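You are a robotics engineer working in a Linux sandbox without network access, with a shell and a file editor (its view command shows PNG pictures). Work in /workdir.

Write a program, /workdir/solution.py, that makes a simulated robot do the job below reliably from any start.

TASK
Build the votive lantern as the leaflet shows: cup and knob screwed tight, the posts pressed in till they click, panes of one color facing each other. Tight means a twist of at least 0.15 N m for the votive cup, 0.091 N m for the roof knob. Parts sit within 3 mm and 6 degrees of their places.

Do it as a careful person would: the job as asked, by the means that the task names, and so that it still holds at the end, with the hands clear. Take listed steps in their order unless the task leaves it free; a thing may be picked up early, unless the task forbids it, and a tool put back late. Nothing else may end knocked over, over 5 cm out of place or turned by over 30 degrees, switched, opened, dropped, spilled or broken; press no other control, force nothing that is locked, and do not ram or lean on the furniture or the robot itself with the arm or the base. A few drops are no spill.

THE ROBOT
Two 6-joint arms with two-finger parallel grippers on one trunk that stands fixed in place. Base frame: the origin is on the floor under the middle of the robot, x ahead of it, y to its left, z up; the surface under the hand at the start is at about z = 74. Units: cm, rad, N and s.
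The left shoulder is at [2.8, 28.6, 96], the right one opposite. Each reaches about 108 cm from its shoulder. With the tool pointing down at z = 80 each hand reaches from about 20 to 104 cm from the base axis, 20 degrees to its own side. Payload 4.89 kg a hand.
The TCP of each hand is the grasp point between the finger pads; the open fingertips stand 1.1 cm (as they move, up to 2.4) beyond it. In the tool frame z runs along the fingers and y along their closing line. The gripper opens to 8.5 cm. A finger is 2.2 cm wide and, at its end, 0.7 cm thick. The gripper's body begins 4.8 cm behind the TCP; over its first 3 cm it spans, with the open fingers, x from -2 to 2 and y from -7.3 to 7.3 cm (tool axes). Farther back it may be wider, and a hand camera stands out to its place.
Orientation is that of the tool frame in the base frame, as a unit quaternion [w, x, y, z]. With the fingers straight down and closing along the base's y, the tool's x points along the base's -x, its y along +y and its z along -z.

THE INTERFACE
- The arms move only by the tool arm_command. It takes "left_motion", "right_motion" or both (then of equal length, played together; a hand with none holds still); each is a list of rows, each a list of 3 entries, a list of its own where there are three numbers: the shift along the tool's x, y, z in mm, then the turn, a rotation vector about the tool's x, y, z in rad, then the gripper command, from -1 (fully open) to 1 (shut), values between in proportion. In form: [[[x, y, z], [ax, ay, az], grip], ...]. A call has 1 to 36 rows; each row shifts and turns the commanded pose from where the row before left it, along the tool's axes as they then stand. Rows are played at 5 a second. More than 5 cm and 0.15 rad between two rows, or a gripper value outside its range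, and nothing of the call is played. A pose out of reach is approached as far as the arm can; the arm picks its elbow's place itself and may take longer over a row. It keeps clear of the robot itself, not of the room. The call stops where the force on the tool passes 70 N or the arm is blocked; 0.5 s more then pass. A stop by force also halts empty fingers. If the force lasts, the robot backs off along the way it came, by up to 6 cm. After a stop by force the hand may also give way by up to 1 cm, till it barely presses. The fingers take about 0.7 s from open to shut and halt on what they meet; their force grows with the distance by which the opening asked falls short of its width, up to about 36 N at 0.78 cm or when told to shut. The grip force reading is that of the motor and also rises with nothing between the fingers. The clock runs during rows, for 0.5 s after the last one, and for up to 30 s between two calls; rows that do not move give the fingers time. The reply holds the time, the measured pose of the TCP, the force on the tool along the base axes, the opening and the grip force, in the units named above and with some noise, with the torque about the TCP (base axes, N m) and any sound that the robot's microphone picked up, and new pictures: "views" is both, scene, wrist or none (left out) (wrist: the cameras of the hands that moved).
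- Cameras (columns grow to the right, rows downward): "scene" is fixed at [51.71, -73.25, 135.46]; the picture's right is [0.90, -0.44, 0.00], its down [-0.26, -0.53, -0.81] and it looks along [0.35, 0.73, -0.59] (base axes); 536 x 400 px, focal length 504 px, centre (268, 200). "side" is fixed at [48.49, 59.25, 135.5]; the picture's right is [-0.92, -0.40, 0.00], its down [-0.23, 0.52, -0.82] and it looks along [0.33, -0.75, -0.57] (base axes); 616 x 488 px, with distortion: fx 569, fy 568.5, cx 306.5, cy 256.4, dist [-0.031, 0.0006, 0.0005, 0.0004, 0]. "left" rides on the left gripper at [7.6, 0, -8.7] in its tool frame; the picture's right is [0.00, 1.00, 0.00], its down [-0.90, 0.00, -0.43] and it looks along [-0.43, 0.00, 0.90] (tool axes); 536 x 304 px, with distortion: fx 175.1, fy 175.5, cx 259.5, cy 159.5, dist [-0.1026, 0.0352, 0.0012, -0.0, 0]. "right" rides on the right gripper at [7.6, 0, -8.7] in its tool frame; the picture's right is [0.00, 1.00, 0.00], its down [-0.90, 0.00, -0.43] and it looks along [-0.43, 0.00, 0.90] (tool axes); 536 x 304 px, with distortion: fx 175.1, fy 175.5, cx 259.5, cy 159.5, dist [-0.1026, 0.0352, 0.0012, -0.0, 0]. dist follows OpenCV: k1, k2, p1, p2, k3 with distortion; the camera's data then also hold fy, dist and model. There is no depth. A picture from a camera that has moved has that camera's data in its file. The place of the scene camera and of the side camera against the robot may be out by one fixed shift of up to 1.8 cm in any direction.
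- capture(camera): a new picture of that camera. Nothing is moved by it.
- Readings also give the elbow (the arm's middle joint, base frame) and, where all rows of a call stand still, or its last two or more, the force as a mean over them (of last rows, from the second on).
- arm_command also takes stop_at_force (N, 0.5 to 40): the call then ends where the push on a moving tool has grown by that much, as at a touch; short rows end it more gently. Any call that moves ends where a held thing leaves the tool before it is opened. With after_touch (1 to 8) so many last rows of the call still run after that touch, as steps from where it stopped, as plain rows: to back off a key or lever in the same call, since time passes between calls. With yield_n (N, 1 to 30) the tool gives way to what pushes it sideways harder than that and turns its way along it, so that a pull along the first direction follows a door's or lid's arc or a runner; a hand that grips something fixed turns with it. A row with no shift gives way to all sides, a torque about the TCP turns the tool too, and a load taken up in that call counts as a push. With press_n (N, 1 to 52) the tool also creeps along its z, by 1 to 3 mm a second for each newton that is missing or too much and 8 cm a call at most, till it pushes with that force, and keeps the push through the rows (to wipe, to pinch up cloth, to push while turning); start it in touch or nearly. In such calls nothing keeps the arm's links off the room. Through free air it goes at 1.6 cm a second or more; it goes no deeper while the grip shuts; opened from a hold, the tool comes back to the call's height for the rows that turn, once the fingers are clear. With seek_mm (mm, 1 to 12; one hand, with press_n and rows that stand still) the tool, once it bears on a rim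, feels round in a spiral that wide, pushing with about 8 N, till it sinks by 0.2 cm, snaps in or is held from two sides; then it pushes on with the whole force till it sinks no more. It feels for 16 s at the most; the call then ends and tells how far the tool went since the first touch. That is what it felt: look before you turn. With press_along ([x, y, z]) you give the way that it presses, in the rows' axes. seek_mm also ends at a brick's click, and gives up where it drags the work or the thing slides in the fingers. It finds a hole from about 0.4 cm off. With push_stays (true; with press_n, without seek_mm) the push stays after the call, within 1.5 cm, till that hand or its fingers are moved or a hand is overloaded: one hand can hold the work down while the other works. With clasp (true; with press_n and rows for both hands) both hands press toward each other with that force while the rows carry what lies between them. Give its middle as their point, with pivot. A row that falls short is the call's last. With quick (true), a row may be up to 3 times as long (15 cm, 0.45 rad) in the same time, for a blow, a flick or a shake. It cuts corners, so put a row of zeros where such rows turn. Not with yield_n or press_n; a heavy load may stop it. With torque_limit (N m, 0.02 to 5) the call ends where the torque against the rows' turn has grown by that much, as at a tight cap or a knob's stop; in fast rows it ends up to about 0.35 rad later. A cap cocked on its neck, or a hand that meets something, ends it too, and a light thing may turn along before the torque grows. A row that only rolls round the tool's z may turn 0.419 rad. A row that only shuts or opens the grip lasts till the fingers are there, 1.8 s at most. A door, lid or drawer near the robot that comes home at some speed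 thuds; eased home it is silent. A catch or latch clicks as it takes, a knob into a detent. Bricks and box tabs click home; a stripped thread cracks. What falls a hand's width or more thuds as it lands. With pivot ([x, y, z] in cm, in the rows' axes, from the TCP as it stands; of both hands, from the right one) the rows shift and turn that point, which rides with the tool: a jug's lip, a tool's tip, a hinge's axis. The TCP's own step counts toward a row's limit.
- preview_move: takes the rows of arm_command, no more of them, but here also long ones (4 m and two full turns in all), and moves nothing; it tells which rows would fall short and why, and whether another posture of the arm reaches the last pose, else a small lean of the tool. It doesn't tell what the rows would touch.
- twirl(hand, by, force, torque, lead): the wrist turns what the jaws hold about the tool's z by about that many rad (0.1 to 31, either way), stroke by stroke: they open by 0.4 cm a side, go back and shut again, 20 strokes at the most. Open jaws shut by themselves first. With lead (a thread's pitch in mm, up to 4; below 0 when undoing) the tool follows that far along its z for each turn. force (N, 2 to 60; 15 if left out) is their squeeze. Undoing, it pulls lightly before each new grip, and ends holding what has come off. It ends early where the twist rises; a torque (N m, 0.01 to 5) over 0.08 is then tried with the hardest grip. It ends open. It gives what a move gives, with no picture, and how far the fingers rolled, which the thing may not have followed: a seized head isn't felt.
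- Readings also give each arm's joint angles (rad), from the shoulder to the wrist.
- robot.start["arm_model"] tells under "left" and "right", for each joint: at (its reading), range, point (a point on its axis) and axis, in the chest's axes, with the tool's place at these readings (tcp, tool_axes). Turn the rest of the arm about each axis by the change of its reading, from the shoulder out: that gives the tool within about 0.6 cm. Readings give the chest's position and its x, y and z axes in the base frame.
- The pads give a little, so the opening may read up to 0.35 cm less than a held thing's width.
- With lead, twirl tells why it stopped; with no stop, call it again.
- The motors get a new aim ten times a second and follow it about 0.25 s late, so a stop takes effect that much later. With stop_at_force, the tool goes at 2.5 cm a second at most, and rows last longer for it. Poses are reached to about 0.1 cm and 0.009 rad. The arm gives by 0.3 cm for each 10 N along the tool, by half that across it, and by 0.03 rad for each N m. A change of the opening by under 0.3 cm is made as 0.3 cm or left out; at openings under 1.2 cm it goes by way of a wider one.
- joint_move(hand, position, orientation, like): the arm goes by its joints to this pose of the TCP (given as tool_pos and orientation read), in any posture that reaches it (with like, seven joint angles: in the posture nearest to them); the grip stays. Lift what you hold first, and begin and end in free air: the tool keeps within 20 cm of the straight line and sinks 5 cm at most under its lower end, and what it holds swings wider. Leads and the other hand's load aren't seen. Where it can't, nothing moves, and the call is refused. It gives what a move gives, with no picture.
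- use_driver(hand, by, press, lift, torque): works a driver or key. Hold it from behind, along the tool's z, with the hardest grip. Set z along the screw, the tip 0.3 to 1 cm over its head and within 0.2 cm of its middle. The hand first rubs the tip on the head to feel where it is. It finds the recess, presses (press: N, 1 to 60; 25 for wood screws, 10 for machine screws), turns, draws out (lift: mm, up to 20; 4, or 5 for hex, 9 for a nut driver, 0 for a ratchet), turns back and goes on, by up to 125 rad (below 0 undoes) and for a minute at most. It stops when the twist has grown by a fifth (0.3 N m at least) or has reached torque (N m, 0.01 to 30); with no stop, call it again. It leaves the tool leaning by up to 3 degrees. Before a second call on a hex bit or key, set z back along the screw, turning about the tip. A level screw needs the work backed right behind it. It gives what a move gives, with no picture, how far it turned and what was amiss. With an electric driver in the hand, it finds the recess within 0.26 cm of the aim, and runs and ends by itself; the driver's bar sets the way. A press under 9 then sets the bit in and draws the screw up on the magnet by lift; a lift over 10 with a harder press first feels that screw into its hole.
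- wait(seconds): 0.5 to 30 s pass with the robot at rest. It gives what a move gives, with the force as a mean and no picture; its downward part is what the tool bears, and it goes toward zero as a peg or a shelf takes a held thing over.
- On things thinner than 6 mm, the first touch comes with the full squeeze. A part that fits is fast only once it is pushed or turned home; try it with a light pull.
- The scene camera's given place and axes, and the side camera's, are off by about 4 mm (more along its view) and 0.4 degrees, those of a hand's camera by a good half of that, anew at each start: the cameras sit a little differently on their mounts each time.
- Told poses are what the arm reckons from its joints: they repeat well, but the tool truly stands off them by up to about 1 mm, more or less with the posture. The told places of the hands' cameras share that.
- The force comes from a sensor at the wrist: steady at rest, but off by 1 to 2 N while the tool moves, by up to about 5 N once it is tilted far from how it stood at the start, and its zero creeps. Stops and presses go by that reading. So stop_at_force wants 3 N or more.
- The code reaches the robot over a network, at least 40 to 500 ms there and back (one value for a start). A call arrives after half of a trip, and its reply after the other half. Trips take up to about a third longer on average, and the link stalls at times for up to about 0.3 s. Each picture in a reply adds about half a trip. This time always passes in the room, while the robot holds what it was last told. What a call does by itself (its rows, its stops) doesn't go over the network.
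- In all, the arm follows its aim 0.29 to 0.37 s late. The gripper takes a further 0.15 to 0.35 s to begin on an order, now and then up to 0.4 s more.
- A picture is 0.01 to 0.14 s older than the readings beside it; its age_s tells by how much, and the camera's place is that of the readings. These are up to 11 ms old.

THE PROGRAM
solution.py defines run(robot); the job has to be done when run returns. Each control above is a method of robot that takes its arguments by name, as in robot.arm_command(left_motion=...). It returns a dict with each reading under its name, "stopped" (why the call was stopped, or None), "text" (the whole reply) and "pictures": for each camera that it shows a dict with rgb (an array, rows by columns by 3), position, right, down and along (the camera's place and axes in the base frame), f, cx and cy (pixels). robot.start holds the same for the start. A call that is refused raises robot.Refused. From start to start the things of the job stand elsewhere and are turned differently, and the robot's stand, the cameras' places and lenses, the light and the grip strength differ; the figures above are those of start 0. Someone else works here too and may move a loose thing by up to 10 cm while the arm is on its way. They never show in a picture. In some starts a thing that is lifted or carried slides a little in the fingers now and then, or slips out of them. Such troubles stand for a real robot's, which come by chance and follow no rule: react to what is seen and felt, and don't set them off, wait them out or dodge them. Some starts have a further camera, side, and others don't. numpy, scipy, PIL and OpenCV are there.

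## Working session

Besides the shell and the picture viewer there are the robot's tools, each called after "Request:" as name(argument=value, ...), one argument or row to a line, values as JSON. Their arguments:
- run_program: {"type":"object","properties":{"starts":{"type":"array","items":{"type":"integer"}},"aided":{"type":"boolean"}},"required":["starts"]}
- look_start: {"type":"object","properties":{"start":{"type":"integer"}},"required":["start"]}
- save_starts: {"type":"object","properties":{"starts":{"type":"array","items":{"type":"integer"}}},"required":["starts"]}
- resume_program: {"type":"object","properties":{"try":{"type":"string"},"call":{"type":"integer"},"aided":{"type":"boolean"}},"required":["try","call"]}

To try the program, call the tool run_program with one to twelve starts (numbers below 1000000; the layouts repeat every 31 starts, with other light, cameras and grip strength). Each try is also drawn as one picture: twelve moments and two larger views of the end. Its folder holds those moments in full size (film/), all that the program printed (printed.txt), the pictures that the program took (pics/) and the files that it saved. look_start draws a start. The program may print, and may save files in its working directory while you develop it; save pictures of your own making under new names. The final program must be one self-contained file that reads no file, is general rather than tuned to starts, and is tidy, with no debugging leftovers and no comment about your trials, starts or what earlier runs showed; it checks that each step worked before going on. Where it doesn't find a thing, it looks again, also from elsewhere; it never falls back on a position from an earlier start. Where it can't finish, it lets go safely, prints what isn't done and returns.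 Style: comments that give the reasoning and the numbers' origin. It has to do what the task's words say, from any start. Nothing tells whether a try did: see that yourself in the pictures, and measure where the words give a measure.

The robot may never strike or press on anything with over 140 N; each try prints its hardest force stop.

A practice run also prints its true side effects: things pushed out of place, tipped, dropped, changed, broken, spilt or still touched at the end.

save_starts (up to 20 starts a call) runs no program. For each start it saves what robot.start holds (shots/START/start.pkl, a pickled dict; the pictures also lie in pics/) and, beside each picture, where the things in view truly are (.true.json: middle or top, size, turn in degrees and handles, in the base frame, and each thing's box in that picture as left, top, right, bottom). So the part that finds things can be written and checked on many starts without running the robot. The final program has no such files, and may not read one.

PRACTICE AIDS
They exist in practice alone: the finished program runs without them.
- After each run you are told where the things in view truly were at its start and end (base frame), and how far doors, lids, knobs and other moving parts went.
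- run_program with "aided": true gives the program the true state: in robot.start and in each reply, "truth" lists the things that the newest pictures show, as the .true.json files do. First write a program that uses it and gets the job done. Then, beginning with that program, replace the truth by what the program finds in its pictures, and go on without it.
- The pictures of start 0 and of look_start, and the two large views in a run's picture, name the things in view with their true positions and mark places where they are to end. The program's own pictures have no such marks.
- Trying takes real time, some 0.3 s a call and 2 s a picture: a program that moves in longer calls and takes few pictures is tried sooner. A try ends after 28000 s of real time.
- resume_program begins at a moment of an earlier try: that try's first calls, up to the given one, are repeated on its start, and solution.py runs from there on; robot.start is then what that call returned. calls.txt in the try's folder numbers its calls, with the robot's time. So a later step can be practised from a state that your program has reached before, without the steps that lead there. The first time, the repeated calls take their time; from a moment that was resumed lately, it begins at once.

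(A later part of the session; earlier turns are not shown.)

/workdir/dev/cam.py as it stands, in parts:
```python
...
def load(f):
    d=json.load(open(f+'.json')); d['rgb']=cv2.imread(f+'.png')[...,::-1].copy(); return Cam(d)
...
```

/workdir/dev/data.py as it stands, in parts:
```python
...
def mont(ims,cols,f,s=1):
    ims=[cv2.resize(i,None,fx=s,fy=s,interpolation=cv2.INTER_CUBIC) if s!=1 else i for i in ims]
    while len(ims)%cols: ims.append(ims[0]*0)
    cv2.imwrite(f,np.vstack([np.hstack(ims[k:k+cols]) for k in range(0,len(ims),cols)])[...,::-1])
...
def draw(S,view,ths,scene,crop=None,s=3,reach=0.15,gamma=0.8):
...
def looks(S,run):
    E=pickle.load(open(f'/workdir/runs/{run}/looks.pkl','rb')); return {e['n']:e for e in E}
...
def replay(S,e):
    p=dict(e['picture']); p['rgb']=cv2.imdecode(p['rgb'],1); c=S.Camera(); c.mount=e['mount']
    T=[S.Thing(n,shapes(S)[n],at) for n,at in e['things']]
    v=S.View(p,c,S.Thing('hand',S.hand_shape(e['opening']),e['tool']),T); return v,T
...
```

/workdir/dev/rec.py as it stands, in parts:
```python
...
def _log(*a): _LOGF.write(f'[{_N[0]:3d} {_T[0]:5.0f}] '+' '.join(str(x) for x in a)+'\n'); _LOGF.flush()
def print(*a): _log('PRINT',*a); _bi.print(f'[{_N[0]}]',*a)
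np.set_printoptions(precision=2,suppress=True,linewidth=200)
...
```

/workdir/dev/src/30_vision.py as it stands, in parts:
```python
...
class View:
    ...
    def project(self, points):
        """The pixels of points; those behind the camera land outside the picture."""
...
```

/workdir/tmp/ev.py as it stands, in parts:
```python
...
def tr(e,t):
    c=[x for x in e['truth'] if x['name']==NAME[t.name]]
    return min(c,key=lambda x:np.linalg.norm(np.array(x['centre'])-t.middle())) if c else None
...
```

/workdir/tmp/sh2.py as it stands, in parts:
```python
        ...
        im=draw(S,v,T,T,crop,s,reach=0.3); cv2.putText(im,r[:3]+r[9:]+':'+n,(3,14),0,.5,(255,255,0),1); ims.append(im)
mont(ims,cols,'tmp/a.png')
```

Request:
run_program(
  starts=[10,18,19,20,22,24],
  aided=true,
)

```text
start 10: the program ran to its end; ended at 2297 s after 883 calls; force stops 0; side effects: none; picture: runs/019_start10/film.png
truly, at the start (base frame, cm): lantern base middle [81.6, -3.4, 76.0], turned -91.0 degrees; votive candle middle [80.0, 12.2, 76.1], turned 145.0 degrees; orange glass pane middle [69.7, -22.6, 79.3], turned -89.0 degrees; green glass pane middle [74.1, -22.5, 79.3], turned -89.0 degrees; orange glass pane middle [78.5, -22.4, 79.3], turned -89.0 degrees; green glass pane middle [82.9, -22.3, 79.3], turned -89.0 degrees; lantern top frame middle [97.4, 5.3, 74.6], turned -95.0 degrees; lantern roof middle [96.2, -9.5, 76.8], turned -100.0 degrees; votive cup middle [69.1, -10.5, 75.7], turned 169.0 degrees; lantern post middle [79.7, 19.9, 80.5], turned 2.0 degrees; lantern post middle [84.7, 20.1, 80.5], turned 2.0 degrees; lantern post middle [89.7, 20.3, 80.5], turned 2.0 degrees; lantern post middle [94.7, 20.5, 80.5], turned 2.0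 degrees; roof knob middle [69.8, 10.0, 75.0], turned 105.0 degrees; glass pane holder middle [76.3, -22.5, 75.1], turned -89.0 degrees; lantern post holder middle [87.2, 20.2, 75.2], turned 2.0 degrees
truly, at the end (base frame, cm): lantern base middle [81.7, -3.3, 76.0], turned -92.0 degrees; votive candle middle [81.7, -3.3, 80.8], turned 143.0 degrees; orange glass pane middle [81.9, 1.0, 81.7], turned 178.0 degrees; green glass pane middle [74.1, -22.5, 79.3], turned -89.0 degrees; orange glass pane middle [80.5, -11.8, 76.2], turned 155.0 degrees; green glass pane middle [82.9, -22.4, 79.3], turned -89.0 degrees; lantern top frame middle [97.4, 5.3, 74.6], turned -95.0 degrees; lantern roof middle [96.2, -9.5, 76.8], turned -100.0 degrees; votive cup middle [81.7, -3.3, 78.7], turned 177.0 degrees; lantern post middle [86.1, 0.8, 81.8], turned -2.0 degrees; lantern post middle [85.8, -7.8, 81.8], turned -2.0 degrees; lantern post middle [77.5, 1.1, 81.8], turned -2.0 degrees; lantern post middle [77.2, -7.4, 81.8], turned -2.0 degrees; roof knob middle [69.8, 10.0, 75.0], turned 105.0 degrees
[0] PLAN {'post': (2.01, 0), 'orange pane': (20.81, 1), 'green pane': (38.09, 0)} {} []
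[66] The cup is tight: 0.20 N m.
[96] INJECTED DROP post [79.67 19.88 82.58]
[98] Trouble: the post slipped out of the left hand.
[100] Looking for the post.
[135] The post stopped 1.1 cm over its seat; trying again.
[257] INJECTED DROP orange pane [ 79.56 -17.99  95.48]
[258] Trouble: the orange pane slipped out of the right hand.
[260] Looking for the orange pane.
[339] Trouble: the orange pane was not found.
[342] Looking for the orange pane.
[420] Trouble: the orange pane was not found.
[423] Looking for the orange pane.
[444] Looking for the orange pane.
[522] Trouble: the orange pane was not found.
[526] Looking for the orange pane.
[604] Trouble: the orange pane was not found.
[608] Looking for the orange pane.
[626] Looking for the orange pane.
[704] Trouble: the orange pane was not found.
[705] Looking for the orange pane.
[723] Trouble: no hand could take the orange pane as it seemed to lie.
[724] Looking for the orange pane.
[802] Trouble: the orange pane was not found.
[803] Looking for the orange pane.
[881] Trouble: the orange pane was not found.
[882] Stopped: the orange pane could not be put in its place. Not done: the orange panes, the green panes, the frame, the roof, the knob.

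start 18: the program ran to its end; ended at 3005 s after 1807 calls; force stops 0; side effects: none; picture: runs/019_start18/film.png
truly, at the start (base frame, cm): lantern base middle [64.9, -1.7, 76.0], turned -114.0 degrees; votive candle middle [71.1, -25.1, 76.1], turned -94.0 degrees; orange glass pane middle [81.6, -18.9, 79.3], turned -126.0 degrees; green glass pane middle [85.2, -21.5, 79.3], turned -126.0 degrees; orange glass pane middle [88.8, -24.0, 79.3], turned -126.0 degrees; green glass pane middle [92.4, -26.6, 79.3], turned -126.0 degrees; lantern top frame middle [89.8, 12.4, 74.6], turned -80.0 degrees; lantern roof middle [91.0, -3.7, 76.8], turned -90.0 degrees; votive cup middle [79.2, -7.6, 75.7], turned 131.0 degrees; lantern post middle [77.6, 24.1, 80.5], turned -1.0 degrees; lantern post middle [82.6, 24.0, 80.5], turned -1.0 degrees; lantern post middle [87.6, 23.9, 80.5], turned -1.0 degrees; lantern post middle [92.6, 23.8, 80.5], turned -1.0 degrees; roof knob middle [56.6, 13.4, 75.0], turned 93.0 degrees; lantern post holder middle [85.1, 23.9, 75.2], turned -1.0 degrees
truly, at the end (base frame, cm): lantern base middle [64.7, -1.6, 76.0], turned -115.0 degrees; votive candle middle [64.6, -1.7, 80.8], turned 33.0 degrees; orange glass pane middle [60.8, 0.1, 81.7], turned -115.0 degrees; green glass pane middle [62.9, -5.6, 81.7], turned 155.0 degrees; orange glass pane middle [68.6, -3.4, 81.7], turned -115.0 degrees; green glass pane middle [66.5, 2.3, 81.7], turned 155.0 degrees; lantern top frame middle [64.8, -1.6, 87.3], turned -115.0 degrees; lantern roof middle [64.8, -1.6, 90.1], turned -114.0 degrees; votive cup middle [64.7, -1.6, 78.7], turned 148.0 degrees; lantern post middle [70.4, 0.5, 81.8], turned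 -25.0 degrees; lantern post middle [66.8, -7.3, 81.8], turned -25.0 degrees; lantern post middle [62.6, 4.1, 81.8], turned -25.0 degrees; lantern post middle [59.0, -3.8, 81.8], turned -25.0 degrees; roof knob middle [64.8, -1.6, 93.0], turned 120.0 degrees
t; trying again.
[624] The candle stopped 1.4 cm over its seat; trying again.
[657] The candle stopped 1.3 cm over its seat; trying again.
[674] The candle stopped 1.3 cm over its seat; trying again.
[678] Looking for the candle.
[726] The candle stopped 1.3 cm over its seat; trying again.
[761] The candle stopped 1.8 cm over its seat; trying again.
[782] The candle stopped 1.6 cm over its seat; trying again.
[799] The candle stopped 1.6 cm over its seat; trying again.
[832] The candle stopped 1.6 cm over its seat; trying again.
[845] The candle stopped 1.5 cm over its seat; trying again.
[846] Trouble: the candle does not go into its place.
[854] Looking for the candle.
[916] The candle stopped 3.5 cm over its seat; trying again.
[951] The candle stopped 2.7 cm over its seat; trying again.
[984] The candle stopped 2.8 cm over its seat; trying again.
[1005] The candle stopped 2.7 cm over its seat; trying again.
[1026] The candle stopped 2.7 cm over its seat; trying again.
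[1059] The candle stopped 2.7 cm over its seat; trying again.
[1060] Trouble: the candle does not go into its place.
[1081] The candle stopped 0.6 cm over its seat; trying again.
[1106] The candle stopped 0.5 cm over its seat; trying again.
[1139] The candle stopped 0.5 cm over its seat; trying again.
[1160] The candle stopped 0.5 cm over its seat; trying again.
[1193] The candle stopped 0.5 cm over its seat; trying again.
[1209] Looking for the candle.
[1263] The candle stopped 2.9 cm over its seat; trying again.
[1276] Trouble: the candle could not be lined up with its place.
[1309] The candle stopped 1.2 cm over its seat; trying again.
[1330] The candle stopped 1.2 cm over its seat; trying again.
[1359] The candle stopped 1.2 cm over its seat; trying again.
[1380] The candle stopped 1.2 cm over its seat; trying again.
[1393] The candle stopped 1.2 cm over its seat; trying again.
[1426] The candle stopped 1.1 cm over its seat; trying again.
[1430] Looking for the candle.
[1510] INJECTED DROP post [87.64 23.98 81.58]
[1611] INJECTED DROP green pane [ 85.05 -21.44  95.09]
[1612] Trouble: the green pane slipped out of the right hand.
[1614] Looking for the green pane.
[1692] INJECTED DROP roof [90.94 -3.76 89.61]
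[1693] Trouble: the roof slipped out of the right hand.
[1695] Looking for the roof.
[1737] INJECTED DROP knob [56.54 13.59 80.99]
[1738] Trouble: the knob slipped out of the right hand.
[1740] Looking for the knob.
[1802] The knob is tight: 0.13 N m.
[1806] The lantern is built.

start 19: the program ran to its end; ended at 904 s after 402 calls; force stops 0; side effects: none; picture: runs/019_start19/film.png
truly, at the start (base frame, cm): lantern base middle [61.3, 1.4, 76.0], turned 157.0 degrees; votive candle middle [80.0, -8.6, 76.1], turned 78.0 degrees; orange glass pane middle [79.8, -20.3, 79.3], turned -115.0 degrees; green glass pane middle [83.8, -22.2, 79.3], turned -115.0 degrees; orange glass pane middle [87.8, -24.1, 79.3], turned -115.0 degrees; green glass pane middle [91.7, -25.9, 79.3], turned -115.0 degrees; lantern top frame middle [90.8, 10.6, 74.6], turned -160.0 degrees; lantern roof middle [91.4, -5.6, 76.8], turned -100.0 degrees; votive cup middle [86.0, 30.9, 75.7], turned -65.0 degrees; lantern post middle [75.3, 23.4, 80.5], turned -1.0 degrees; lantern post middle [80.3, 23.3, 80.5], turned -1.0 degrees; lantern post middle [85.3, 23.2, 80.5], turned -1.0 degrees; lantern post middle [90.3, 23.1, 80.5], turned -1.0 degrees; roof knob middle [77.7, 7.9, 75.0], turned -81.0 degrees; glass pane holder middle [85.8, -23.1, 75.1], turned -115.0 degrees
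truly, at the end (base frame, cm): lantern base middle [61.4, 1.4, 76.0], turned 157.0 degrees; votive candle middle [61.3, 1.5, 80.8], turned 84.0 degrees; orange glass pane middle [79.8, -20.3, 79.3], turned -115.0 degrees; green glass pane middle [83.8, -22.2, 79.3], turned -115.0 degrees; orange glass pane middle [87.8, -24.1, 79.3], turned -115.0 degrees; green glass pane middle [91.7, -25.9, 79.3], turned -115.0 degrees; lantern top frame middle [90.8, 10.6, 74.6], turned -160.0 degrees; lantern roof middle [91.4, -5.6, 76.8], turned -100.0 degrees; votive cup middle [61.4, 1.4, 78.7], turned -41.0 degrees; lantern post middle [64.9, 4.3, 81.0], turned -23.0 degrees; lantern post middle [80.3, 23.3, 80.5], turned -1.0 degrees; lantern post middle [85.3, 23.2, 80.5], turned -1.0 degrees; lantern post middle [90.3, 23.1, 80.5], turned -1.0 degrees; roof knob middle [77.7, 7.9, 75.0], turned -81.0 degrees
[0] PLAN {'cup': (29.31, 0), 'post': (23.71, 0), 'knob': (3.82, 0)} {} []
[42] INJECTED DROP cup [78.27 21.74 91.17]
[43] Trouble: the cup slipped out of the left hand.
[45] Looking for the cup.
[74] Looking for the cup.
[102] Looking for the cup.
[151] The cup is tight: 0.21 N m.
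[182] INJECTED DROP post [69.79 10.33 88.85]
[183] Trouble: the post slipped out of the left hand.
[185] Looking for the post.
[250] The post stopped 1.2 cm over its seat; trying again.
[266] The post stopped 1.0 cm over its seat; trying again.
[282] The post stopped 1.1 cm over its seat; trying again.
[314] The post stopped 1.1 cm over its seat; trying again.
[315] Trouble: the post can't be brought to its place as it is held.
[323] Looking for the post.
[358] The post stopped 1.1 cm over its seat; trying again.
[401] Stopped: a post did not click. Not done: the posts, the orange panes, the green panes, the frame, the roof, the knob.

start 20: the program ran to its end; ended at 866 s after 319 calls; force stops 0; side effects: none; picture: runs/019_start20/film.png
truly, at the start (base frame, cm): lantern base middle [77.3, 0.8, 76.0], turned -89.0 degrees; votive candle middle [78.5, -10.9, 76.1], turned -41.0 degrees; orange glass pane middle [72.5, -29.4, 79.3], turned -57.0 degrees; green glass pane middle [76.2, -27.1, 79.3], turned -57.0 degrees; orange glass pane middle [79.9, -24.7, 79.3], turned -57.0 degrees; green glass pane middle [83.6, -22.3, 79.3], turned -57.0 degrees; lantern top frame middle [93.5, 7.5, 74.6], turned -82.0 degrees; lantern roof middle [94.1, -8.7, 76.8], turned -86.0 degrees; votive cup middle [59.8, 6.2, 75.7], turned 168.0 degrees; lantern post middle [76.2, 19.0, 80.5], turned 1.0 degrees; lantern post middle [81.2, 19.1, 80.5], turned 1.0 degrees; lantern post middle [86.2, 19.2, 80.5], turned 1.0 degrees; lantern post middle [91.2, 19.4, 80.5], turned 1.0 degrees; roof knob middle [68.0, 18.9, 75.0], turned -135.0 degrees; lantern post holder middle [83.7, 19.2, 75.2], turned 1.0 degrees
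truly, at the end (base frame, cm): lantern base middle [77.3, 0.8, 76.0], turned -89.0 degrees; votive candle middle [77.3, 0.8, 80.8], turned -43.0 degrees; orange glass pane middle [72.5, -29.4, 79.3], turned -57.0 degrees; green glass pane middle [76.2, -27.1, 79.3], turned -57.0 degrees; orange glass pane middle [79.9, -24.7, 79.3], turned -57.0 degrees; green glass pane middle [83.6, -22.3, 79.3], turned -57.0 degrees; lantern top frame middle [93.5, 7.5, 74.6], turned -82.0 degrees; lantern roof middle [94.1, -8.7, 76.8], turned -86.0 degrees; votive cup middle [77.3, 0.8, 78.7], turned -180.0 degrees; lantern post middle [81.7, -3.4, 81.8], turned 1.0 degrees; lantern post middle [81.6, 5.2, 81.8], turned 1.0 degrees; lantern post middle [81.1, 26.1, 76.1], turned -2.0 degrees; lantern post middle [91.2, 19.4, 80.5], turned 1.0 degrees; roof knob middle [68.0, 18.9, 75.0], turned -135.0 degrees
[0] PLAN {'candle': (13.18, 0), 'post': (13.22, 2), 'green pane': (19.34, 0)} {} []
[66] The cup is tight: 0.22 N m.
[81] INJECTED DROP candle [78.38 -8.5  85.87]
[82] Trouble: the candle slipped out of the left hand.
[84] Looking for the candle.
[185] INJECTED DROP post [86.19 19.24 92.76]
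[186] Trouble: the post slipped out of the left hand.
[188] Looking for the post.
[201] Looking for the post.
[219] Trouble: no hand could take the post as it seemed to lie.
[222] Looking for the post.
[234] Looking for the post.
[246] Trouble: no hand could take the post as it seemed to lie.
[247] Looking for the post.
[265] Trouble: no hand could take the post as it seemed to lie.
[266] Looking for the post.
[278] Trouble: no hand could take the post as it seemed to lie.
[279] Looking for the post.
[291] Trouble: no hand could take the post as it seemed to lie.
[292] Looking for the post.
[304] Trouble: no hand could take the post as it seemed to lie.
[305] Looking for the post.
[317] Trouble: no hand could take the post as it seemed to lie.
[318] Stopped: the post could not be put in its place. Not done: the posts, the orange panes, the green panes, the frame, the roof, the knob.

start 22: the program ran to its end; ended at 1454 s after 560 calls; force stops 0; side effects: none; picture: runs/019_start22/film.png
truly, at the start (base frame, cm): lantern base middle [69.1, -6.0, 76.0], turned -116.0 degrees; votive candle middle [70.0, -22.5, 76.1], turned -81.0 degrees; orange glass pane middle [76.1, -27.2, 79.3], turned -91.0 degrees; green glass pane middle [80.5, -27.3, 79.3], turned -91.0 degrees; orange glass pane middle [84.9, -27.4, 79.3], turned -91.0 degrees; green glass pane middle [89.3, -27.4, 79.3], turned -91.0 degrees; lantern top frame middle [92.4, 5.3, 74.6], turned 96.0 degrees; lantern roof middle [94.3, -10.4, 76.8], turned -78.0 degrees; votive cup middle [71.0, 10.9, 75.7], turned 0.0 degrees; lantern post middle [78.3, 18.2, 80.5], turned 9.0 degrees; lantern post middle [83.3, 18.9, 80.5], turned 9.0 degrees; lantern post middle [88.2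, 19.7, 80.5], turned 9.0 degrees; lantern post middle [93.2, 20.5, 80.5], turned 9.0 degrees; roof knob middle [95.0, -27.9, 75.0], turned 30.0 degrees; lantern post holder middle [85.7, 19.3, 75.2], turned 9.0 degrees; glass pane holder middle [82.7, -27.3, 75.1], turned -91.0 degrees
truly, at the end (base frame, cm): lantern base middle [69.1, -6.1, 76.0], turned -116.0 degrees; votive candle middle [69.1, -6.1, 80.8], turned -90.0 degrees; orange glass pane middle [65.3, -4.2, 81.7], turned -116.0 degrees; green glass pane middle [67.2, -10.0, 81.7], turned 154.0 degrees; orange glass pane middle [73.0, -8.0, 81.7], turned -116.0 degrees; green glass pane middle [71.0, -2.2, 81.7], turned 154.0 degrees; lantern top frame middle [69.1, -6.0, 87.3], turned 154.0 degrees; lantern roof middle [69.0, -6.0, 90.1], turned -116.0 degrees; votive cup middle [69.1, -6.1, 78.7], turned 73.0 degrees; lantern post middle [74.8, -4.1, 81.8], turned -26.0 degrees; lantern post middle [71.1, -11.8, 81.8], turned -25.0 degrees; lantern post middle [67.1, -0.3, 81.8], turned -26.0 degrees; lantern post middle [63.4, -8.1, 81.8], turned -26.0 degrees; roof knob middle [92.6, -22.0, 75.3], turned 22.0 degrees
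[0] PLAN {'cup': (12.3, 0), 'candle': (13.45, 0), 'post': (2.43, 1), 'knob': (22.72, 0)} {} ['cup', 'knob']
[42] INJECTED DROP cup [70.56  8.4  83.18]
[43] Trouble: the cup slipped out of the left hand.
[45] Looking for the cup.
[80] INJECTED BIND cup
[81] The cup is not tight after 1.1 turns; undoing it.
[123] The cup is tight: 0.20 N m.
[139] INJECTED DROP candle [ 70.02 -19.99  85.99]
[140] Trouble: the candle slipped out of the right hand.
[142] Looking for the candle.
[202] INJECTED DROP post [83.16 18.89 82.64]
[452] INJECTED DROP knob [ 95.15 -27.67  95.52]
[453] Trouble: the knob slipped out of the right hand.
[455] Looking for the knob.
[468] Looking for the knob.
[480] Trouble: no hand could take the knob as it seemed to lie.
[481] Looking for the knob.
[493] Trouble: no hand could take the knob as it seemed to lie.
[494] Looking for the knob.
[506] Trouble: no hand could take the knob as it seemed to lie.
[507] Looking for the knob.
[519] Trouble: no hand could take the knob as it seemed to lie.
[520] Looking for the knob.
[532] Trouble: no hand could take the knob as it seemed to lie.
[533] Looking for the knob.
[545] Trouble: no hand could take the knob as it seemed to lie.
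[546] Looking for the knob.
[558] Trouble: no hand could take the knob as it seemed to lie.
[559] Stopped: the knob could not be put in its place. Not done: the knob.

start 24: the program ran to its end; ended at 1259 s after 527 calls; force stops 0; side effects: none; picture: runs/019_start24/film.png
truly, at the start (base frame, cm): lantern base middle [65.2, -4.7, 76.0], turned -150.0 degrees; votive candle middle [92.9, -28.5, 76.1], turned -158.0 degrees; orange glass pane middle [65.5, -29.2, 79.3], turned -91.0 degrees; green glass pane middle [69.9, -29.2, 79.3], turned -91.0 degrees; orange glass pane middle [74.3, -29.3, 79.3], turned -91.0 degrees; green glass pane middle [78.7, -29.4, 79.3], turned -91.0 degrees; lantern top frame middle [92.8, 3.8, 74.6], turned -88.0 degrees; lantern roof middle [85.8, -16.0, 76.8], turned -100.0 degrees; votive cup middle [78.6, 0.8, 75.7], turned 41.0 degrees; lantern post middle [68.3, 17.6, 80.5], turned 20.0 degrees; lantern post middle [73.0, 19.3, 80.5], turned 20.0 degrees; lantern post middle [77.7, 21.0, 80.5], turned 20.0 degrees; lantern post middle [82.4, 22.8, 80.5], turned 20.0 degrees; roof knob middle [53.2, -13.2, 75.0], turned -46.0 degrees; lantern post holder middle [75.3, 20.2, 75.2], turned 20.0 degrees; glass pane holder middle [72.1, -29.3, 75.1], turned -91.0 degrees
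truly, at the end (base frame, cm): lantern base middle [65.2, -4.7, 76.0], turned -150.0 degrees; votive candle middle [65.2, -4.7, 80.8], turned 111.0 degrees; orange glass pane middle [63.1, -1.0, 81.7], turned -151.0 degrees; green glass pane middle [56.4, 30.3, 74.1], turned 87.0 degrees; orange glass pane middle [67.3, -8.5, 81.7], turned -150.0 degrees; green glass pane middle [78.7, -29.4, 79.3], turned -91.0 degrees; lantern top frame middle [92.8, 3.8, 74.6], turned -88.0 degrees; lantern roof middle [85.9, -16.0, 76.9], turned -100.0 degrees; votive cup middle [65.2, -4.7, 78.7], turned 53.0 degrees; lantern post middle [71.1, -6.3, 81.8], turned 30.0 degrees; lantern post middle [66.8, 1.1, 81.8], turned 30.0 degrees; lantern post middle [63.6, -10.6, 81.8], turned 30.0 degrees; lantern post middle [59.3, -3.1, 81.8], turned 30.0 degrees; roof knob middle [53.2, -13.2, 75.0], turned -46.0 degrees
[0] PLAN {'cup': (33.27, 0), 'candle': (24.27, 0), 'post': (20.58, 1), 'orange pane': (12.88, 1), 'green pane': (5.92, 0), 'frame': (5.56, 0)} {} []
[66] The cup is tight: 0.20 N m.
[82] INJECTED DROP candle [ 81.84 -18.93  84.  ]
[83] Trouble: the candle slipped out of the right hand.
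[85] Looking for the candle.
[147] INJECTED DROP post [69.9  10.18 90.96]
[148] Trouble: the post slipped out of the left hand.
[150] Looking for the post.
[267] INJECTED DROP orange pane [ 74.4  -29.32  91.45]
[268] Trouble: the orange pane slipped out of the right hand.
[270] Looking for the orange pane.
[298] Looking for the orange pane.
[336] Looking for the green pane.
[348] Looking for the green pane.
[366] Trouble: no hand could take the green pane as it seemed to lie.
[367] Looking for the green pane.
[379] Trouble: no hand could take the green pane as it seemed to lie.
[382] Looking for the green pane.
[399] Trouble: the fingers met something over the green pane.
[401] Looking for the green pane.
[416] Looking for the green pane.
[428] Looking for the green pane.
[446] Trouble: no hand could take the green pane as it seemed to lie.
[456] INJECTED DROP green pane [65.62 -5.01 89.67]
[457] Trouble: the green pane slipped out of the right hand.
[459] Looking for the green pane.
[492] Trouble: the fingers closed to 7.1 cm on the green pane.
[494] Looking for the green pane.
[512] Trouble: the fingers closed to 7.3 cm on the green pane.
[514] Looking for the green pane.
[526] Stopped: the green pane could not be put in its place. Not done: the green panes, the frame, the roof, the knob.
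```

```bash
cd /workdir; cat > tmp/tr.sh <<'E'
#!/bin/sh
# tr.sh run from to [width] [extra grep -v]
awk -F'[][]' -v a=$2 -v b=$3 '{split($2,q," "); if(q[1]>=a && q[1]<=b) print}' runs/$1/trace.txt | grep -v "op [0-9.]* \[\]" | grep -v "${5:-zzzz}" | sed 's/array//g; s/arm_c//; s/^\[ *\([0-9]*\) *[0-9]*\]/\1/; s/ T \[[^]]*\]//; s/  */ /g; s/\[ /[/g; s/ cpu.*//; s/ yaw 0.0//; s/ tilt 0.0\/0//' | cut -c1-${4:-150}
E
chmod +x tmp/tr.sh; sed -i "s/_bi.print(f'\[{_N\[0\]}\]',\*a)/(_bi.print(f'[{_N[0]}]',*a) if str(a[0]).startswith(('Stopped','The lantern','CRASH','PLAN','A hand')) else None)/" dev/rec.py; grep -n "PRINT" runs/019_start18/trace.txt | grep -v stopped | cut -c1-110 | head -24; n=$(grep "INJECTED DROP candle" runs/019_start18/trace.txt | sed 's/^\[ *\([0-9]*\).*/\1/'); tmp/tr.sh 019_start18 $n $((n+75)) 150 touch
```

```text
1:[  0     0] PRINT PLAN {'cup': (35.82, 0), 'candle': (31.7, 0), 'post': (1.63, 2), 'green pane': (16.17, 0),
36:[ 72   228] PRINT The cup is tight: 0.22 N m.
40:[ 88   264] PRINT INJECTED DROP candle [65.43 -3.9  85.93]
41:[ 89   264] PRINT Trouble: the candle slipped out of the right hand.
42:[ 91   268] PRINT Looking for the candle.
184:[299   552] PRINT Trouble: the candle does not go into its place.
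188:[309   570] PRINT Looking for the candle.
263:[522   857] PRINT Trouble: the candle does not go into its place.
368:[678  1042] PRINT Looking for the candle.
455:[846  1277] PRINT Trouble: the candle does not go into its place.
458:[854  1294] PRINT Looking for the candle.
614:[1060  1559] PRINT Trouble: the candle does not go into its place.
698:[1209  1742] PRINT Looking for the candle.
757:[1276  1851] PRINT Trouble: the candle could not be lined up with its place.
837:[1430  2034] PRINT Looking for the candle.
884:[1510  2207] PRINT INJECTED DROP post [87.64 23.98 81.58]
938:[1611  2409] PRINT INJECTED DROP green pane [ 85.05 -21.44  95.09]
939:[1612  2410] PRINT Trouble: the green pane slipped out of the right hand.
940:[1614  2413] PRINT Looking for the green pane.
973:[1692  2596] PRINT INJECTED DROP roof [90.94 -3.76 89.61]
974:[1693  2597] PRINT Trouble: the roof slipped out of the right hand.
975:[1695  2601] PRINT Looking for the roof.
992:[1737  2698] PRINT INJECTED DROP knob [56.54 13.59 80.99]
993:[1738  2699] PRINT Trouble: the knob slipped out of the right hand.
88 PRINT INJECTED DROP candle [65.43 -3.9 85.93]
89 PRINT Trouble: the candle slipped out of the right hand.
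91 PRINT Looking for the candle.
94 TRUTH new place votive candle [64.9, -1.0, 81.6] -83.0 48
98 tumbled [(0.95, ([64.93, -0.85, 81.92]), ([0.09, 0.13, -0.99])), (0.47, ([63.61, -0.9 , 87.4 ]), ([0.15, 0.19, -0.97]))]
104 tumbled [(0.95, ([64.63, -0.9 , 81.87]), ([0.09, -0.25, -0.96]))]
104 fallen candle False [64.89 -1.6 76.03] axis [0. -0. 1.] err [-0.01 -0.6 -5.57] tilt 0.1/48
110 tumbled [(0.95, ([64.72, -0.93, 81.57]), ([-0.07, 0.95, 0.31]))]
110 fallen candle True [64.83 -0.91 81.53] axis [0.25 0.97 0. ] err [-0.07 0.09 -0.07] tilt 90.0/48
110 GRASP candle right [64.83 -0.91 81.53] w 3.8 lean 0.75 spare 3.3 roll -0.6
112 refit candle q 0.39/76 moved [-0.07 -0.04] err [-0.14 0.05 -0.07] tilt 90.0/48
112 refit candle q 0.42/76 moved [-0. 0.] err [-0.14 0.06 -0.07] tilt 90.0/48
119 held candle q 0.36/59 shift [0. 0. 0.] rot [0. -0. -0.] err [-0.06 0.23 0.08] tilt 0.0/45
119 refit base q 0.78/262 moved [-0.13 -0.03] err [-0.08 -0.04 -0. ] yaw 0.2
149 PRINT The candle stopped 0.9 cm over its seat; trying again.
152 held candle q 0.46/54 shift [-0.5 -0.01 -0.3 ] rot [0.01 -0.43 -0.01] err [0.07 0.07 0.46] tilt 0.4/56
152 refit base q 0.79/272 moved [-0.01 0.04] err [-0.09 -0.01 -0. ] yaw 0.2
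154 held candle q 0.46/54 shift [-0.12 0. 0.02] rot [-0. -0.3 0. ] err [0.18 0.16 0.52] tilt 0.3/55
154 refit base q 0.76/276 moved [0.01 -0.03] err [-0.08 -0.04 -0. ] yaw 0.2
```

```bash
cd /workdir; tmp/tr.sh 019_start19 42 125 150 "touch\|tumbled"; echo; tmp/tr.sh 019_start19 182 270 150 tumbled
```

```text
42 PRINT INJECTED DROP cup [78.27 21.74 91.17]
43 PRINT Trouble: the cup slipped out of the left hand.
45 PRINT Looking for the cup.
48 TRUTH new place votive cup [76.9, 18.4, 76.2] -54.0 57
58 fallen cup True [76.89 18.1 75.7 ] axis [0. 0. 1.] err [-0.01 -0.3 -0.5 ] tilt 0.0/57
58 GRASP cup left [76.89 18.1 75.7 ] w 4.5 lean 0.15 spare 16.0 roll -1.9
60 refit cup q 0.58/60 moved [0.01 -0.12] err [0. -0.42 -0.5 ] tilt 0.0/57
60 refit cup q 0.62/60 moved [0. -0.] err [0.01 -0.42 -0.5 ] tilt 0.0/57
67 held cup q 0.44/36 shift [0. 0. 0.] rot [-0. 0. -0.] err [-0.19 -0.34 -0.54] tilt 0.3/57
67 refit base q 0.99/170 moved [-0.02 0.03] err [0.08 0.1 0. ] yaw 0.3
74 TRUTH new place votive cup [62.0, 3.0, 78.7] -89.0 0
74 seen cup False 0.18/60 err [-0.62 -1.5 0.3 ]
74 PRINT Looking for the cup.
86 fallen cup True [62.1 3.05 79.94] axis [0. -0. -1.] err [0.1 0.05 1.24] tilt 180.0/0
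86 GRASP none cup
86 GRASP cup left [62.1 3.05 79.94] w 4.5 lean 0.90 spare 39.4 roll -0.1
88 refit cup q 0.43/68 moved [0.1 -0.04] err [0.2 0.01 1.24] tilt 180.0/0
88 refit cup q 0.44/68 moved [0.01 -0. ] err [0.2 0. 1.24] tilt 180.0/0
95 held cup q 0.24/54 shift [0. 0. 0.] rot [0. 0. -0.] err [1.33 0.09 -0.2 ] tilt 90.2/90
102 TRUTH new place votive cup [51.4, 23.2, 75.7] -54.0 0
102 seen cup False 0.00/76 err [4.6 0.8 0.56] tilt 90.0/0
102 PRINT Looking for the cup.
114 fallen cup True [51.42 23.34 75.7 ] axis [-0. 0. 1.] err [0.02 0.14 -0. ]
114 GRASP cup left [51.42 23.34 75.7 ] w 4.5 lean 0.00 spare 44.1 roll 0.1
116 refit cup q 0.83/60 moved [-0.03 -0.07] err [-0.02 0.07 -0. ]
116 refit cup q 0.83/60 moved [-0. 0.] err [-0.02 0.07 -0. ]
123 held cup q 0.89/37 shift [0. 0. 0.] rot [-0. 0. 0.] err [0.02 0.02 0.04] tilt 0.2/0
123 refit base q 0.96/170 moved [0.08 -0.03] err [0.15 0.08 0. ] yaw 0.2

182 PRINT INJECTED DROP post [69.79 10.33 88.85]
183 PRINT Trouble: the post slipped out of the left hand.
185 PRINT Looking for the post.
188 TRUTH new place lantern post [75.8, 12.3, 74.8] 122.0 90
198 fallen post False [67.98 5.97 79.95] axis [-0. -0. 1.] err [-7.82 -6.33 5.15] yaw 37.5 tilt 0.1/90
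204 fallen post True [74.69 12.3 74.77] axis [-0.86 -0.51 -0. ] err [-1.11 -0. -0.03] yaw -1.5 tilt 90.0/90
204 GRASP post left [74.69 12.3 74.77] w 1.6 lean 0.60 spare 26.1 roll 2.3
206 refit post q 0.37/90 moved [-0.04 0.03] err [-1.14 -0. -0.03] yaw -1.2 tilt 90.0/90
206 refit post q 0.18/90 moved [-0.01 -0.01] err [-1.16 -0.01 -0.03] yaw -1.2 tilt 90.0/90
213 held post q 0.18/90 shift [0. 0. 0.] rot [0. 0. 0.] err [0.12 0.06 1.15] yaw -0.8 tilt 0.3/179
213 refit base q 0.82/123 moved [0.03 -0.03] err [0.05 0.04 0. ] yaw 0.8
216 l [65.26, 4.48, 86.35] F [-0.9, -0.6, 0.3] op 1.61 ['touch']
220 l [65.22, 4.49, 86.54] F [0.0, -0.7, 0.0] op 1.61 ['touch']
224 l [65.17, 4.5, 86.54] F [-0.3, -0.7, 0.0] op 1.61 ['touch']
228 l [65.04, 4.46, 86.55] F [-0.4, -0.2, 0.6] op 1.61 ['touch']
232 l [65.0, 4.49, 86.53] F [-0.2, -1.0, 0.5] op 1.61 ['touch']
236 l [65.02, 4.47, 86.55] F [-0.2, -0.5, 0.4] op 1.61 ['touch']
240 l [64.98, 4.41, 86.53] F [0.2, -0.6, 0.7] op 1.61 ['touch']
250 held post q 0.73/64 shift [0.19 -0. -0.16] rot [0.01 0.49 -0.03] err [0.05 0.05 0.96] yaw -0.2 tilt 0.6/179
250 PRINT The post stopped 1.2 cm over its seat; trying again.
253 held post q 0.74/68 shift [0.06 0.02 0.02] rot [0. 0.22 0.01] err [0.08 0.04 0.93] yaw -0.3 tilt 0.5/179
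253 refit base q 0.87/116 moved [0.02 -0.05] err [0.07 -0.01 0. ] yaw 1.1
256 l [65.2, 4.52, 86.52] F [-0.3, -0.4, 0.1] op 1.61 ['touch']
266 held post q 0.75/61 shift [0.07 0.05 -0.14] rot [-0.01 0.25 0.06] err [-0.03 0.18 0.98] yaw -0.7 tilt 0.3/179
266 PRINT The post stopped 1.0 cm over its seat; trying again.
269 held post q 0.80/65 shift [0.01 -0.01 -0.04] rot [-0.01 0.04 0. ] err [-0.1 0.19 0.99] yaw -0.8 tilt 0.4/179
269 refit base q 0.83/115 moved [0.01 -0. ] err [0.08 -0.01 0. ] yaw 1.3
```

```bash
cd /workdir; tmp/tr.sh 019_start20 185 220 170 "touch\|tumbled"; echo; tmp/tr.sh 019_start22 452 480 170 "touch\|tumbled"; echo; tmp/tr.sh 019_start10 257 300 200 "touch"; echo;  tmp/tr.sh 019_start24 267 526 150 "tumbled\|touch\|PRINT Look\|refit base\|rack"; python3 - <<'E'
import pickle
E=pickle.load(open('/workdir/runs/019_start20/looks.pkl','rb'))
print([x for x in E[-1]['truth'] if x['name']=='lantern post' and x['tilt']>5])
E
```

```text
185 PRINT INJECTED DROP post [86.19 19.24 92.76]
186 PRINT Trouble: the post slipped out of the left hand.
188 PRINT Looking for the post.
191 TRUTH new place lantern post [81.1, 26.1, 76.1] -2.0 105
201 fallen post True [81.1 25.73 75.6 ] axis [-0.05 -0.93 0.37] err [0. -0.37 -0.5 ] yaw 22.7 tilt 68.4/105
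201 GRASP none post
201 GRASP none post
201 PRINT Looking for the post.
213 fallen post False [81.1 25.73 75.6 ] axis [-0.05 -0.93 0.37] err [0. -0.37 -0.5 ] yaw 22.7 tilt 68.4/105
219 fallen post True [80.88 23.91 79.95] axis [0. -0. 1.] err [-0.22 -2.19 3.85] yaw -3.3 tilt 0.0/105
219 PRINT Trouble: no hand could take the post as it seemed to lie.
220 GRASP post left [80.88 23.91 79.95] w 1.6 lean 0.00 spare 14.8 roll 0.0

452 PRINT INJECTED DROP knob [95.15 -27.67 95.52]
453 PRINT Trouble: the knob slipped out of the right hand.
455 PRINT Looking for the knob.
458 TRUTH new place roof knob [92.6, -22.0, 75.3] 22.0 90
468 fallen knob True [92.75 -21.91 75.28] axis [0.43 -0.9 0. ] err [0.15 0.09 -0.02] tilt 90.0/90
468 GRASP none knob
468 GRASP none knob
468 PRINT Looking for the knob.
480 fallen knob True [92.78 -21.94 75.28] axis [0.42 -0.91 0. ] err [0.18 0.06 -0.02] tilt 90.0/90
480 PRINT Trouble: no hand could take the knob as it seemed to lie.

257 PRINT INJECTED DROP orange pane [79.56 -17.99 95.48]
258 PRINT Trouble: the orange pane slipped out of the right hand.
260 PRINT Looking for the orange pane.
263 TRUTH new place orange glass pane [80.5, -11.8, 76.2] 155.0 71
267 tumbled [(0.31, ([81.46, -9.12, 80.79]), ([-0.26, -0.29, 0.92])), (0.14, ([79.56, -16.47, 75.69]), ([-0.89, 0.43, 0.16]))]
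273 tumbled [(0.19, ([78.02, -10.89, 79.33]), ([-0.33, 0.02, -0.94]))]
273 fallen orange pane False [79.96 -15.74 78.76] axis [0. 0. 1.] err [-0.54 -3.94 2.56] yaw 73.6 tilt 0.2/71
279 tumbled [(0.18, ([76.83, -11.04, 77.75]), ([0.24, 0.46, 0.85]))]
279 fallen orange pane False [79.96 -15.74 78.76] axis [0. 0. 1.] err [-0.54 -3.94 2.56] yaw 73.6 tilt 0.2/71
296 tumbled [(0.19, ([81.38, -9.23, 77.62]), ([0.33, -0.17, -0.93])), (0.17, ([98.6 , 5.44, 77.46]), ([0.68, 0.23, -0.7 ]))]

267 PRINT INJECTED DROP orange pane [74.4 -29.32 91.45]
268 PRINT Trouble: the orange pane slipped out of the right hand.
273 TRUTH new place orange glass pane [72.1, -29.2, 80.2] -91.0 29
283 fallen orange pane True [72.11 -29.26 80.37] axis [-0.49 0.02 0.87] err [0.01 -0.06 0.17] yaw 0.3 tilt 29.5/29
283 GRASP orange pane right [72.11 -29.26 80.37] w 7.6 lean 0.30 spare 33.7 roll 0.0
285 refit orange pane q 0.88/33 moved [0.03 -0.11] err [0.04 -0.14 0.17] yaw -0.2 tilt 29.5/29
285 refit orange pane q 0.87/31 moved [-0. -0.04] err [0.04 -0.18 0.17] yaw -0.3 tilt 29.5/29
291 TRUTH new place green glass pane [66.2, -6.3, 95.7] -150.0 27
291 held orange pane q 0.87/31 shift [0. 0. 0.] rot [-0. 0. 0.] err [0.01 -0.17 0.09] yaw -0.2 tilt 0.2/1
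298 TRUTH new place green glass pane [65.4, -5.1, 84.7] -150.0 54
298 TRUTH new place orange glass pane [67.3, -8.4, 81.7] -150.0 0
298 seen orange pane False 0.00/48 err [0.1 -0.15 0.05] yaw -0.3
328 fallen orange pane False [67.4 -8.55 81.75] axis [0. -0. 1.] err [0.1 -0.15 0.05] yaw -0.3
334 fallen orange pane True [67.38 -8.53 81.75] axis [0. -0. 1.] err [0.08 -0.13 0.05] yaw -0.3
334 GRASP green pane right [70.02 -29.27 79.35] w 0.3 lean 0.00 spare 26.5 roll -1.6
336 refit green pane q 0.00/81 moved [0. 0.] err [-8.69 0.05 0.05] yaw 0.1
348 fallen green pane True [66.28 -4.87 83.8 ] axis [-0.88 -0.48 -0. ] err [0.88 0.23 -0.9 ] yaw 88.5 tilt 90.0/54
348 GRASP none green pane
348 GRASP none green pane
360 fallen green pane False [66.28 -4.87 83.8 ] axis [-0.88 -0.48 -0. ] err [0.88 0.23 -0.9 ] yaw 88.5 tilt 90.0/54
366 fallen green pane True [66.71 -6.4 83.83] axis [0.07 -0.44 0.89] err [1.31 -1.3 -0.87] yaw 3.1 tilt 26.7/54
366 PRINT Trouble: no hand could take the green pane as it seemed to lie.
367 GRASP none green pane
367 GRASP none green pane
379 fallen green pane True [67.62 -7.45 83.53] axis [-0.16 -0.14 0.98] err [2.22 -2.35 -1.17] yaw 7.7 tilt 12.4/54
379 PRINT Trouble: no hand could take the green pane as it seemed to lie.
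380 GRASP green pane right [67.62 -7.45 83.53] w 0.3 lean 0.90 spare 40.4 roll -0.3
382 refit green pane q 0.20/54 moved [0. 0.] err [2.22 -2.35 -1.17] yaw 7.7 tilt 12.4/54
394 fallen green pane True [68.49 -2.91 81.29] axis [0. -0. 1.] err [3.09 2.19 -3.41] yaw -79.1 tilt 0.0/54
394 GRASP green pane right [68.49 -2.91 81.29] w 0.3 lean 0.00 spare 17.6 roll 1.2
396 refit green pane q 0.67/27 moved [0.23 0.19] err [3.32 2.39 -3.41] yaw -78.8 tilt 0.0/54
396 refit green pane q 0.67/27 moved [0.02 0.01] err [3.34 2.39 -3.41] yaw -78.7 tilt 0.0/54
399 PRINT Trouble: the fingers met something over the green pane.
414 fallen green pane True [68.62 -2.84 81.6 ] axis [0.01 -0.18 0.98] err [3.12 2.16 -3.1 ] yaw -71.4 tilt 10.6/52
414 GRASP green pane right [68.62 -2.84 81.6 ] w 0.3 lean 0.13 spare 21.4 roll 1.1
416 refit green pane q 0.30/66 moved [0. -0.] err [3.12 2.16 -3.1 ] yaw -71.4 tilt 10.6/52
428 fallen green pane True [65.66 -4.98 84.69] axis [0.42 -0.67 0.61] err [0.16 0.02 -0.01] yaw -2.4 tilt 52.2/52
428 GRASP none green pane
428 GRASP none green pane
440 fallen green pane False [65.66 -4.98 84.69] axis [0.42 -0.67 0.61] err [0.16 0.02 -0.01] yaw -2.4 tilt 52.2/52
446 fallen green pane True [65.63 -4.97 84.73] axis [0.42 -0.67 0.61] err [0.13 0.03 0.03] yaw -1.7 tilt 52.1/52
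446 PRINT Trouble: no hand could take the green pane as it seemed to lie.
447 GRASP none green pane
447 GRASP green pane right [65.63 -4.97 84.73] w 7.6 lean 0.90 spare 18.6 roll -1.4
449 refit green pane q 0.93/74 moved [0.01 -0.04] err [0.14 -0.01 0.03] yaw -1.6 tilt 52.1/52
449 refit green pane q 0.91/74 moved [0.01 -0.02] err [0.15 -0.03 0.03] yaw -1.6 tilt 52.1/52
456 PRINT INJECTED DROP green pane [65.62 -5.01 89.67]
457 PRINT Trouble: the green pane slipped out of the right hand.
461 TRUTH new place green glass pane [65.3, -4.5, 84.4] -156.0 49
471 fallen green pane True [65.37 -4.57 84.45] axis [0.28 -0.69 0.67] err [0.07 -0.07 0.05] yaw 0.4 tilt 48.2/49
471 GRASP none green pane
471 GRASP green pane right [65.37 -4.57 84.45] w 7.6 lean 0.75 spare 19.0 roll -1.4
473 refit green pane q 0.96/92 moved [0.04 -0.03] err [0.09 -0.11 0.05] yaw 0.1 tilt 48.2/49
473 refit green pane q 0.80/92 moved [-0. -0.] err [0.09 -0.11 0.05] yaw 0.1 tilt 48.2/49
479 held green pane q 0.80/92 shift [0. 0. 0.] rot [-0. 0. -0.] err [0.61 -0.04 2.36] yaw -0.1 tilt 90.1/55
485 TRUTH new place green glass pane [55.7, 30.0, 74.1] 91.0 90
485 seen green pane True 1.00/118 err [0.3 0. 0.05] yaw -1.0 tilt 90.0/90
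485 GRASP green pane left [56. 30. 74.15] w 7.6 lean 0.60 spare 58.1 roll 0.0
488 refit green pane q 0.97/118 moved [-0.34 0.07] err [-0.04 -0.01 0.05] yaw -0.1 tilt 90.0/90
488 refit green pane q 0.97/118 moved [-0.01 0. ] err [-0.05 -0.01 0.05] yaw -0.1 tilt 90.0/90
492 PRINT Trouble: the fingers closed to 7.1 cm on the green pane.
496 TRUTH new place green glass pane [56.3, 30.3, 74.1] 88.0 90
506 fallen green pane True [56.25 30.22 74.15] axis [-1. 0.04 0. ] err [-0.05 -0.08 0.05] yaw -0.3 tilt 90.0/90
506 GRASP green pane left [56.25 30.22 74.15] w 7.6 lean 0.60 spare 58.2 roll 0.1
508 refit green pane q 0.97/118 moved [0.05 0.07] err [0. -0.02 0.05] yaw -0.1 tilt 90.0/90
508 refit green pane q 0.97/118 moved [0. 0.] err [0.01 -0.02 0.05] yaw -0.1 tilt 90.0/90
512 PRINT Trouble: the fingers closed to 7.3 cm on the green pane.
526 fallen green pane True [56.37 30.25 74.15] axis [-1. 0.04 0. ] err [-0.03 -0.05 0.05] yaw 0.5 tilt 90.0/90
526 PRINT Stopped: the green pane could not be put in its place. Not done: the green panes, the frame, the roof, the knob.
[{'name': 'lantern post', 'centre': [81.1, 26.1, 76.1], 'size': [1.6, 1.6, 11.9], 'yaw': -2.0, 'tilt': 105, 'foot_top_z': [73.7, 78.5]}]
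```

```bash
cd /workdir; cat > tmp/sh3.py <<'E'
import sys,os; sys.path.insert(0,'dev'); from data import *
S=lib()
# sh3.py cols scale half  run:x,y,z:n,n  -> crop round a point, with believed outlines
cols,s,half=map(int,sys.argv[1:4]); ims=[]; C={}
for a in sys.argv[4:]:
    r,p,ns=a.split(':'); p=np.array(list(map(float,p.split(','))))
    if r not in C: C[r]=looks(S,r)
    for n in ns.split(','):
        e=C[r][min(k for k in C[r] if k>=int(n))]; v,T=replay(S,e)
        c=v.project(p[None])[0].round().astype(int); x=int(np.clip(c[0]-half,0,536-2*half)); y=int(np.clip(c[1]-half,0,304-2*half))
        im=draw(S,v,T if os.environ.get('O') else [],T,(x,y,x+2*half,y+2*half),s,reach=0.3); cv2.putText(im,r[:3]+r[9:]+':'+str(e['n']),(3,14),0,.5,(255,255,0),1); ims.append(im)
mont(ims,cols,'tmp/a.png')
E
export OMP_NUM_THREADS=1; python3 tmp/sh3.py 4 2 80 019_start19:75.8,12.3,74.8:200,202,204,206 019_start20:81.1,26.1,76.1:197,199,201,213 019_start10:80.5,-11.8,76.2:269,271,273,279 019_start19:76.9,18.4,76:54,56 019_start22:92.6,-22,75.3:466 019_start18:64.9,-1,81.6:108
```

```text
(no output)
```

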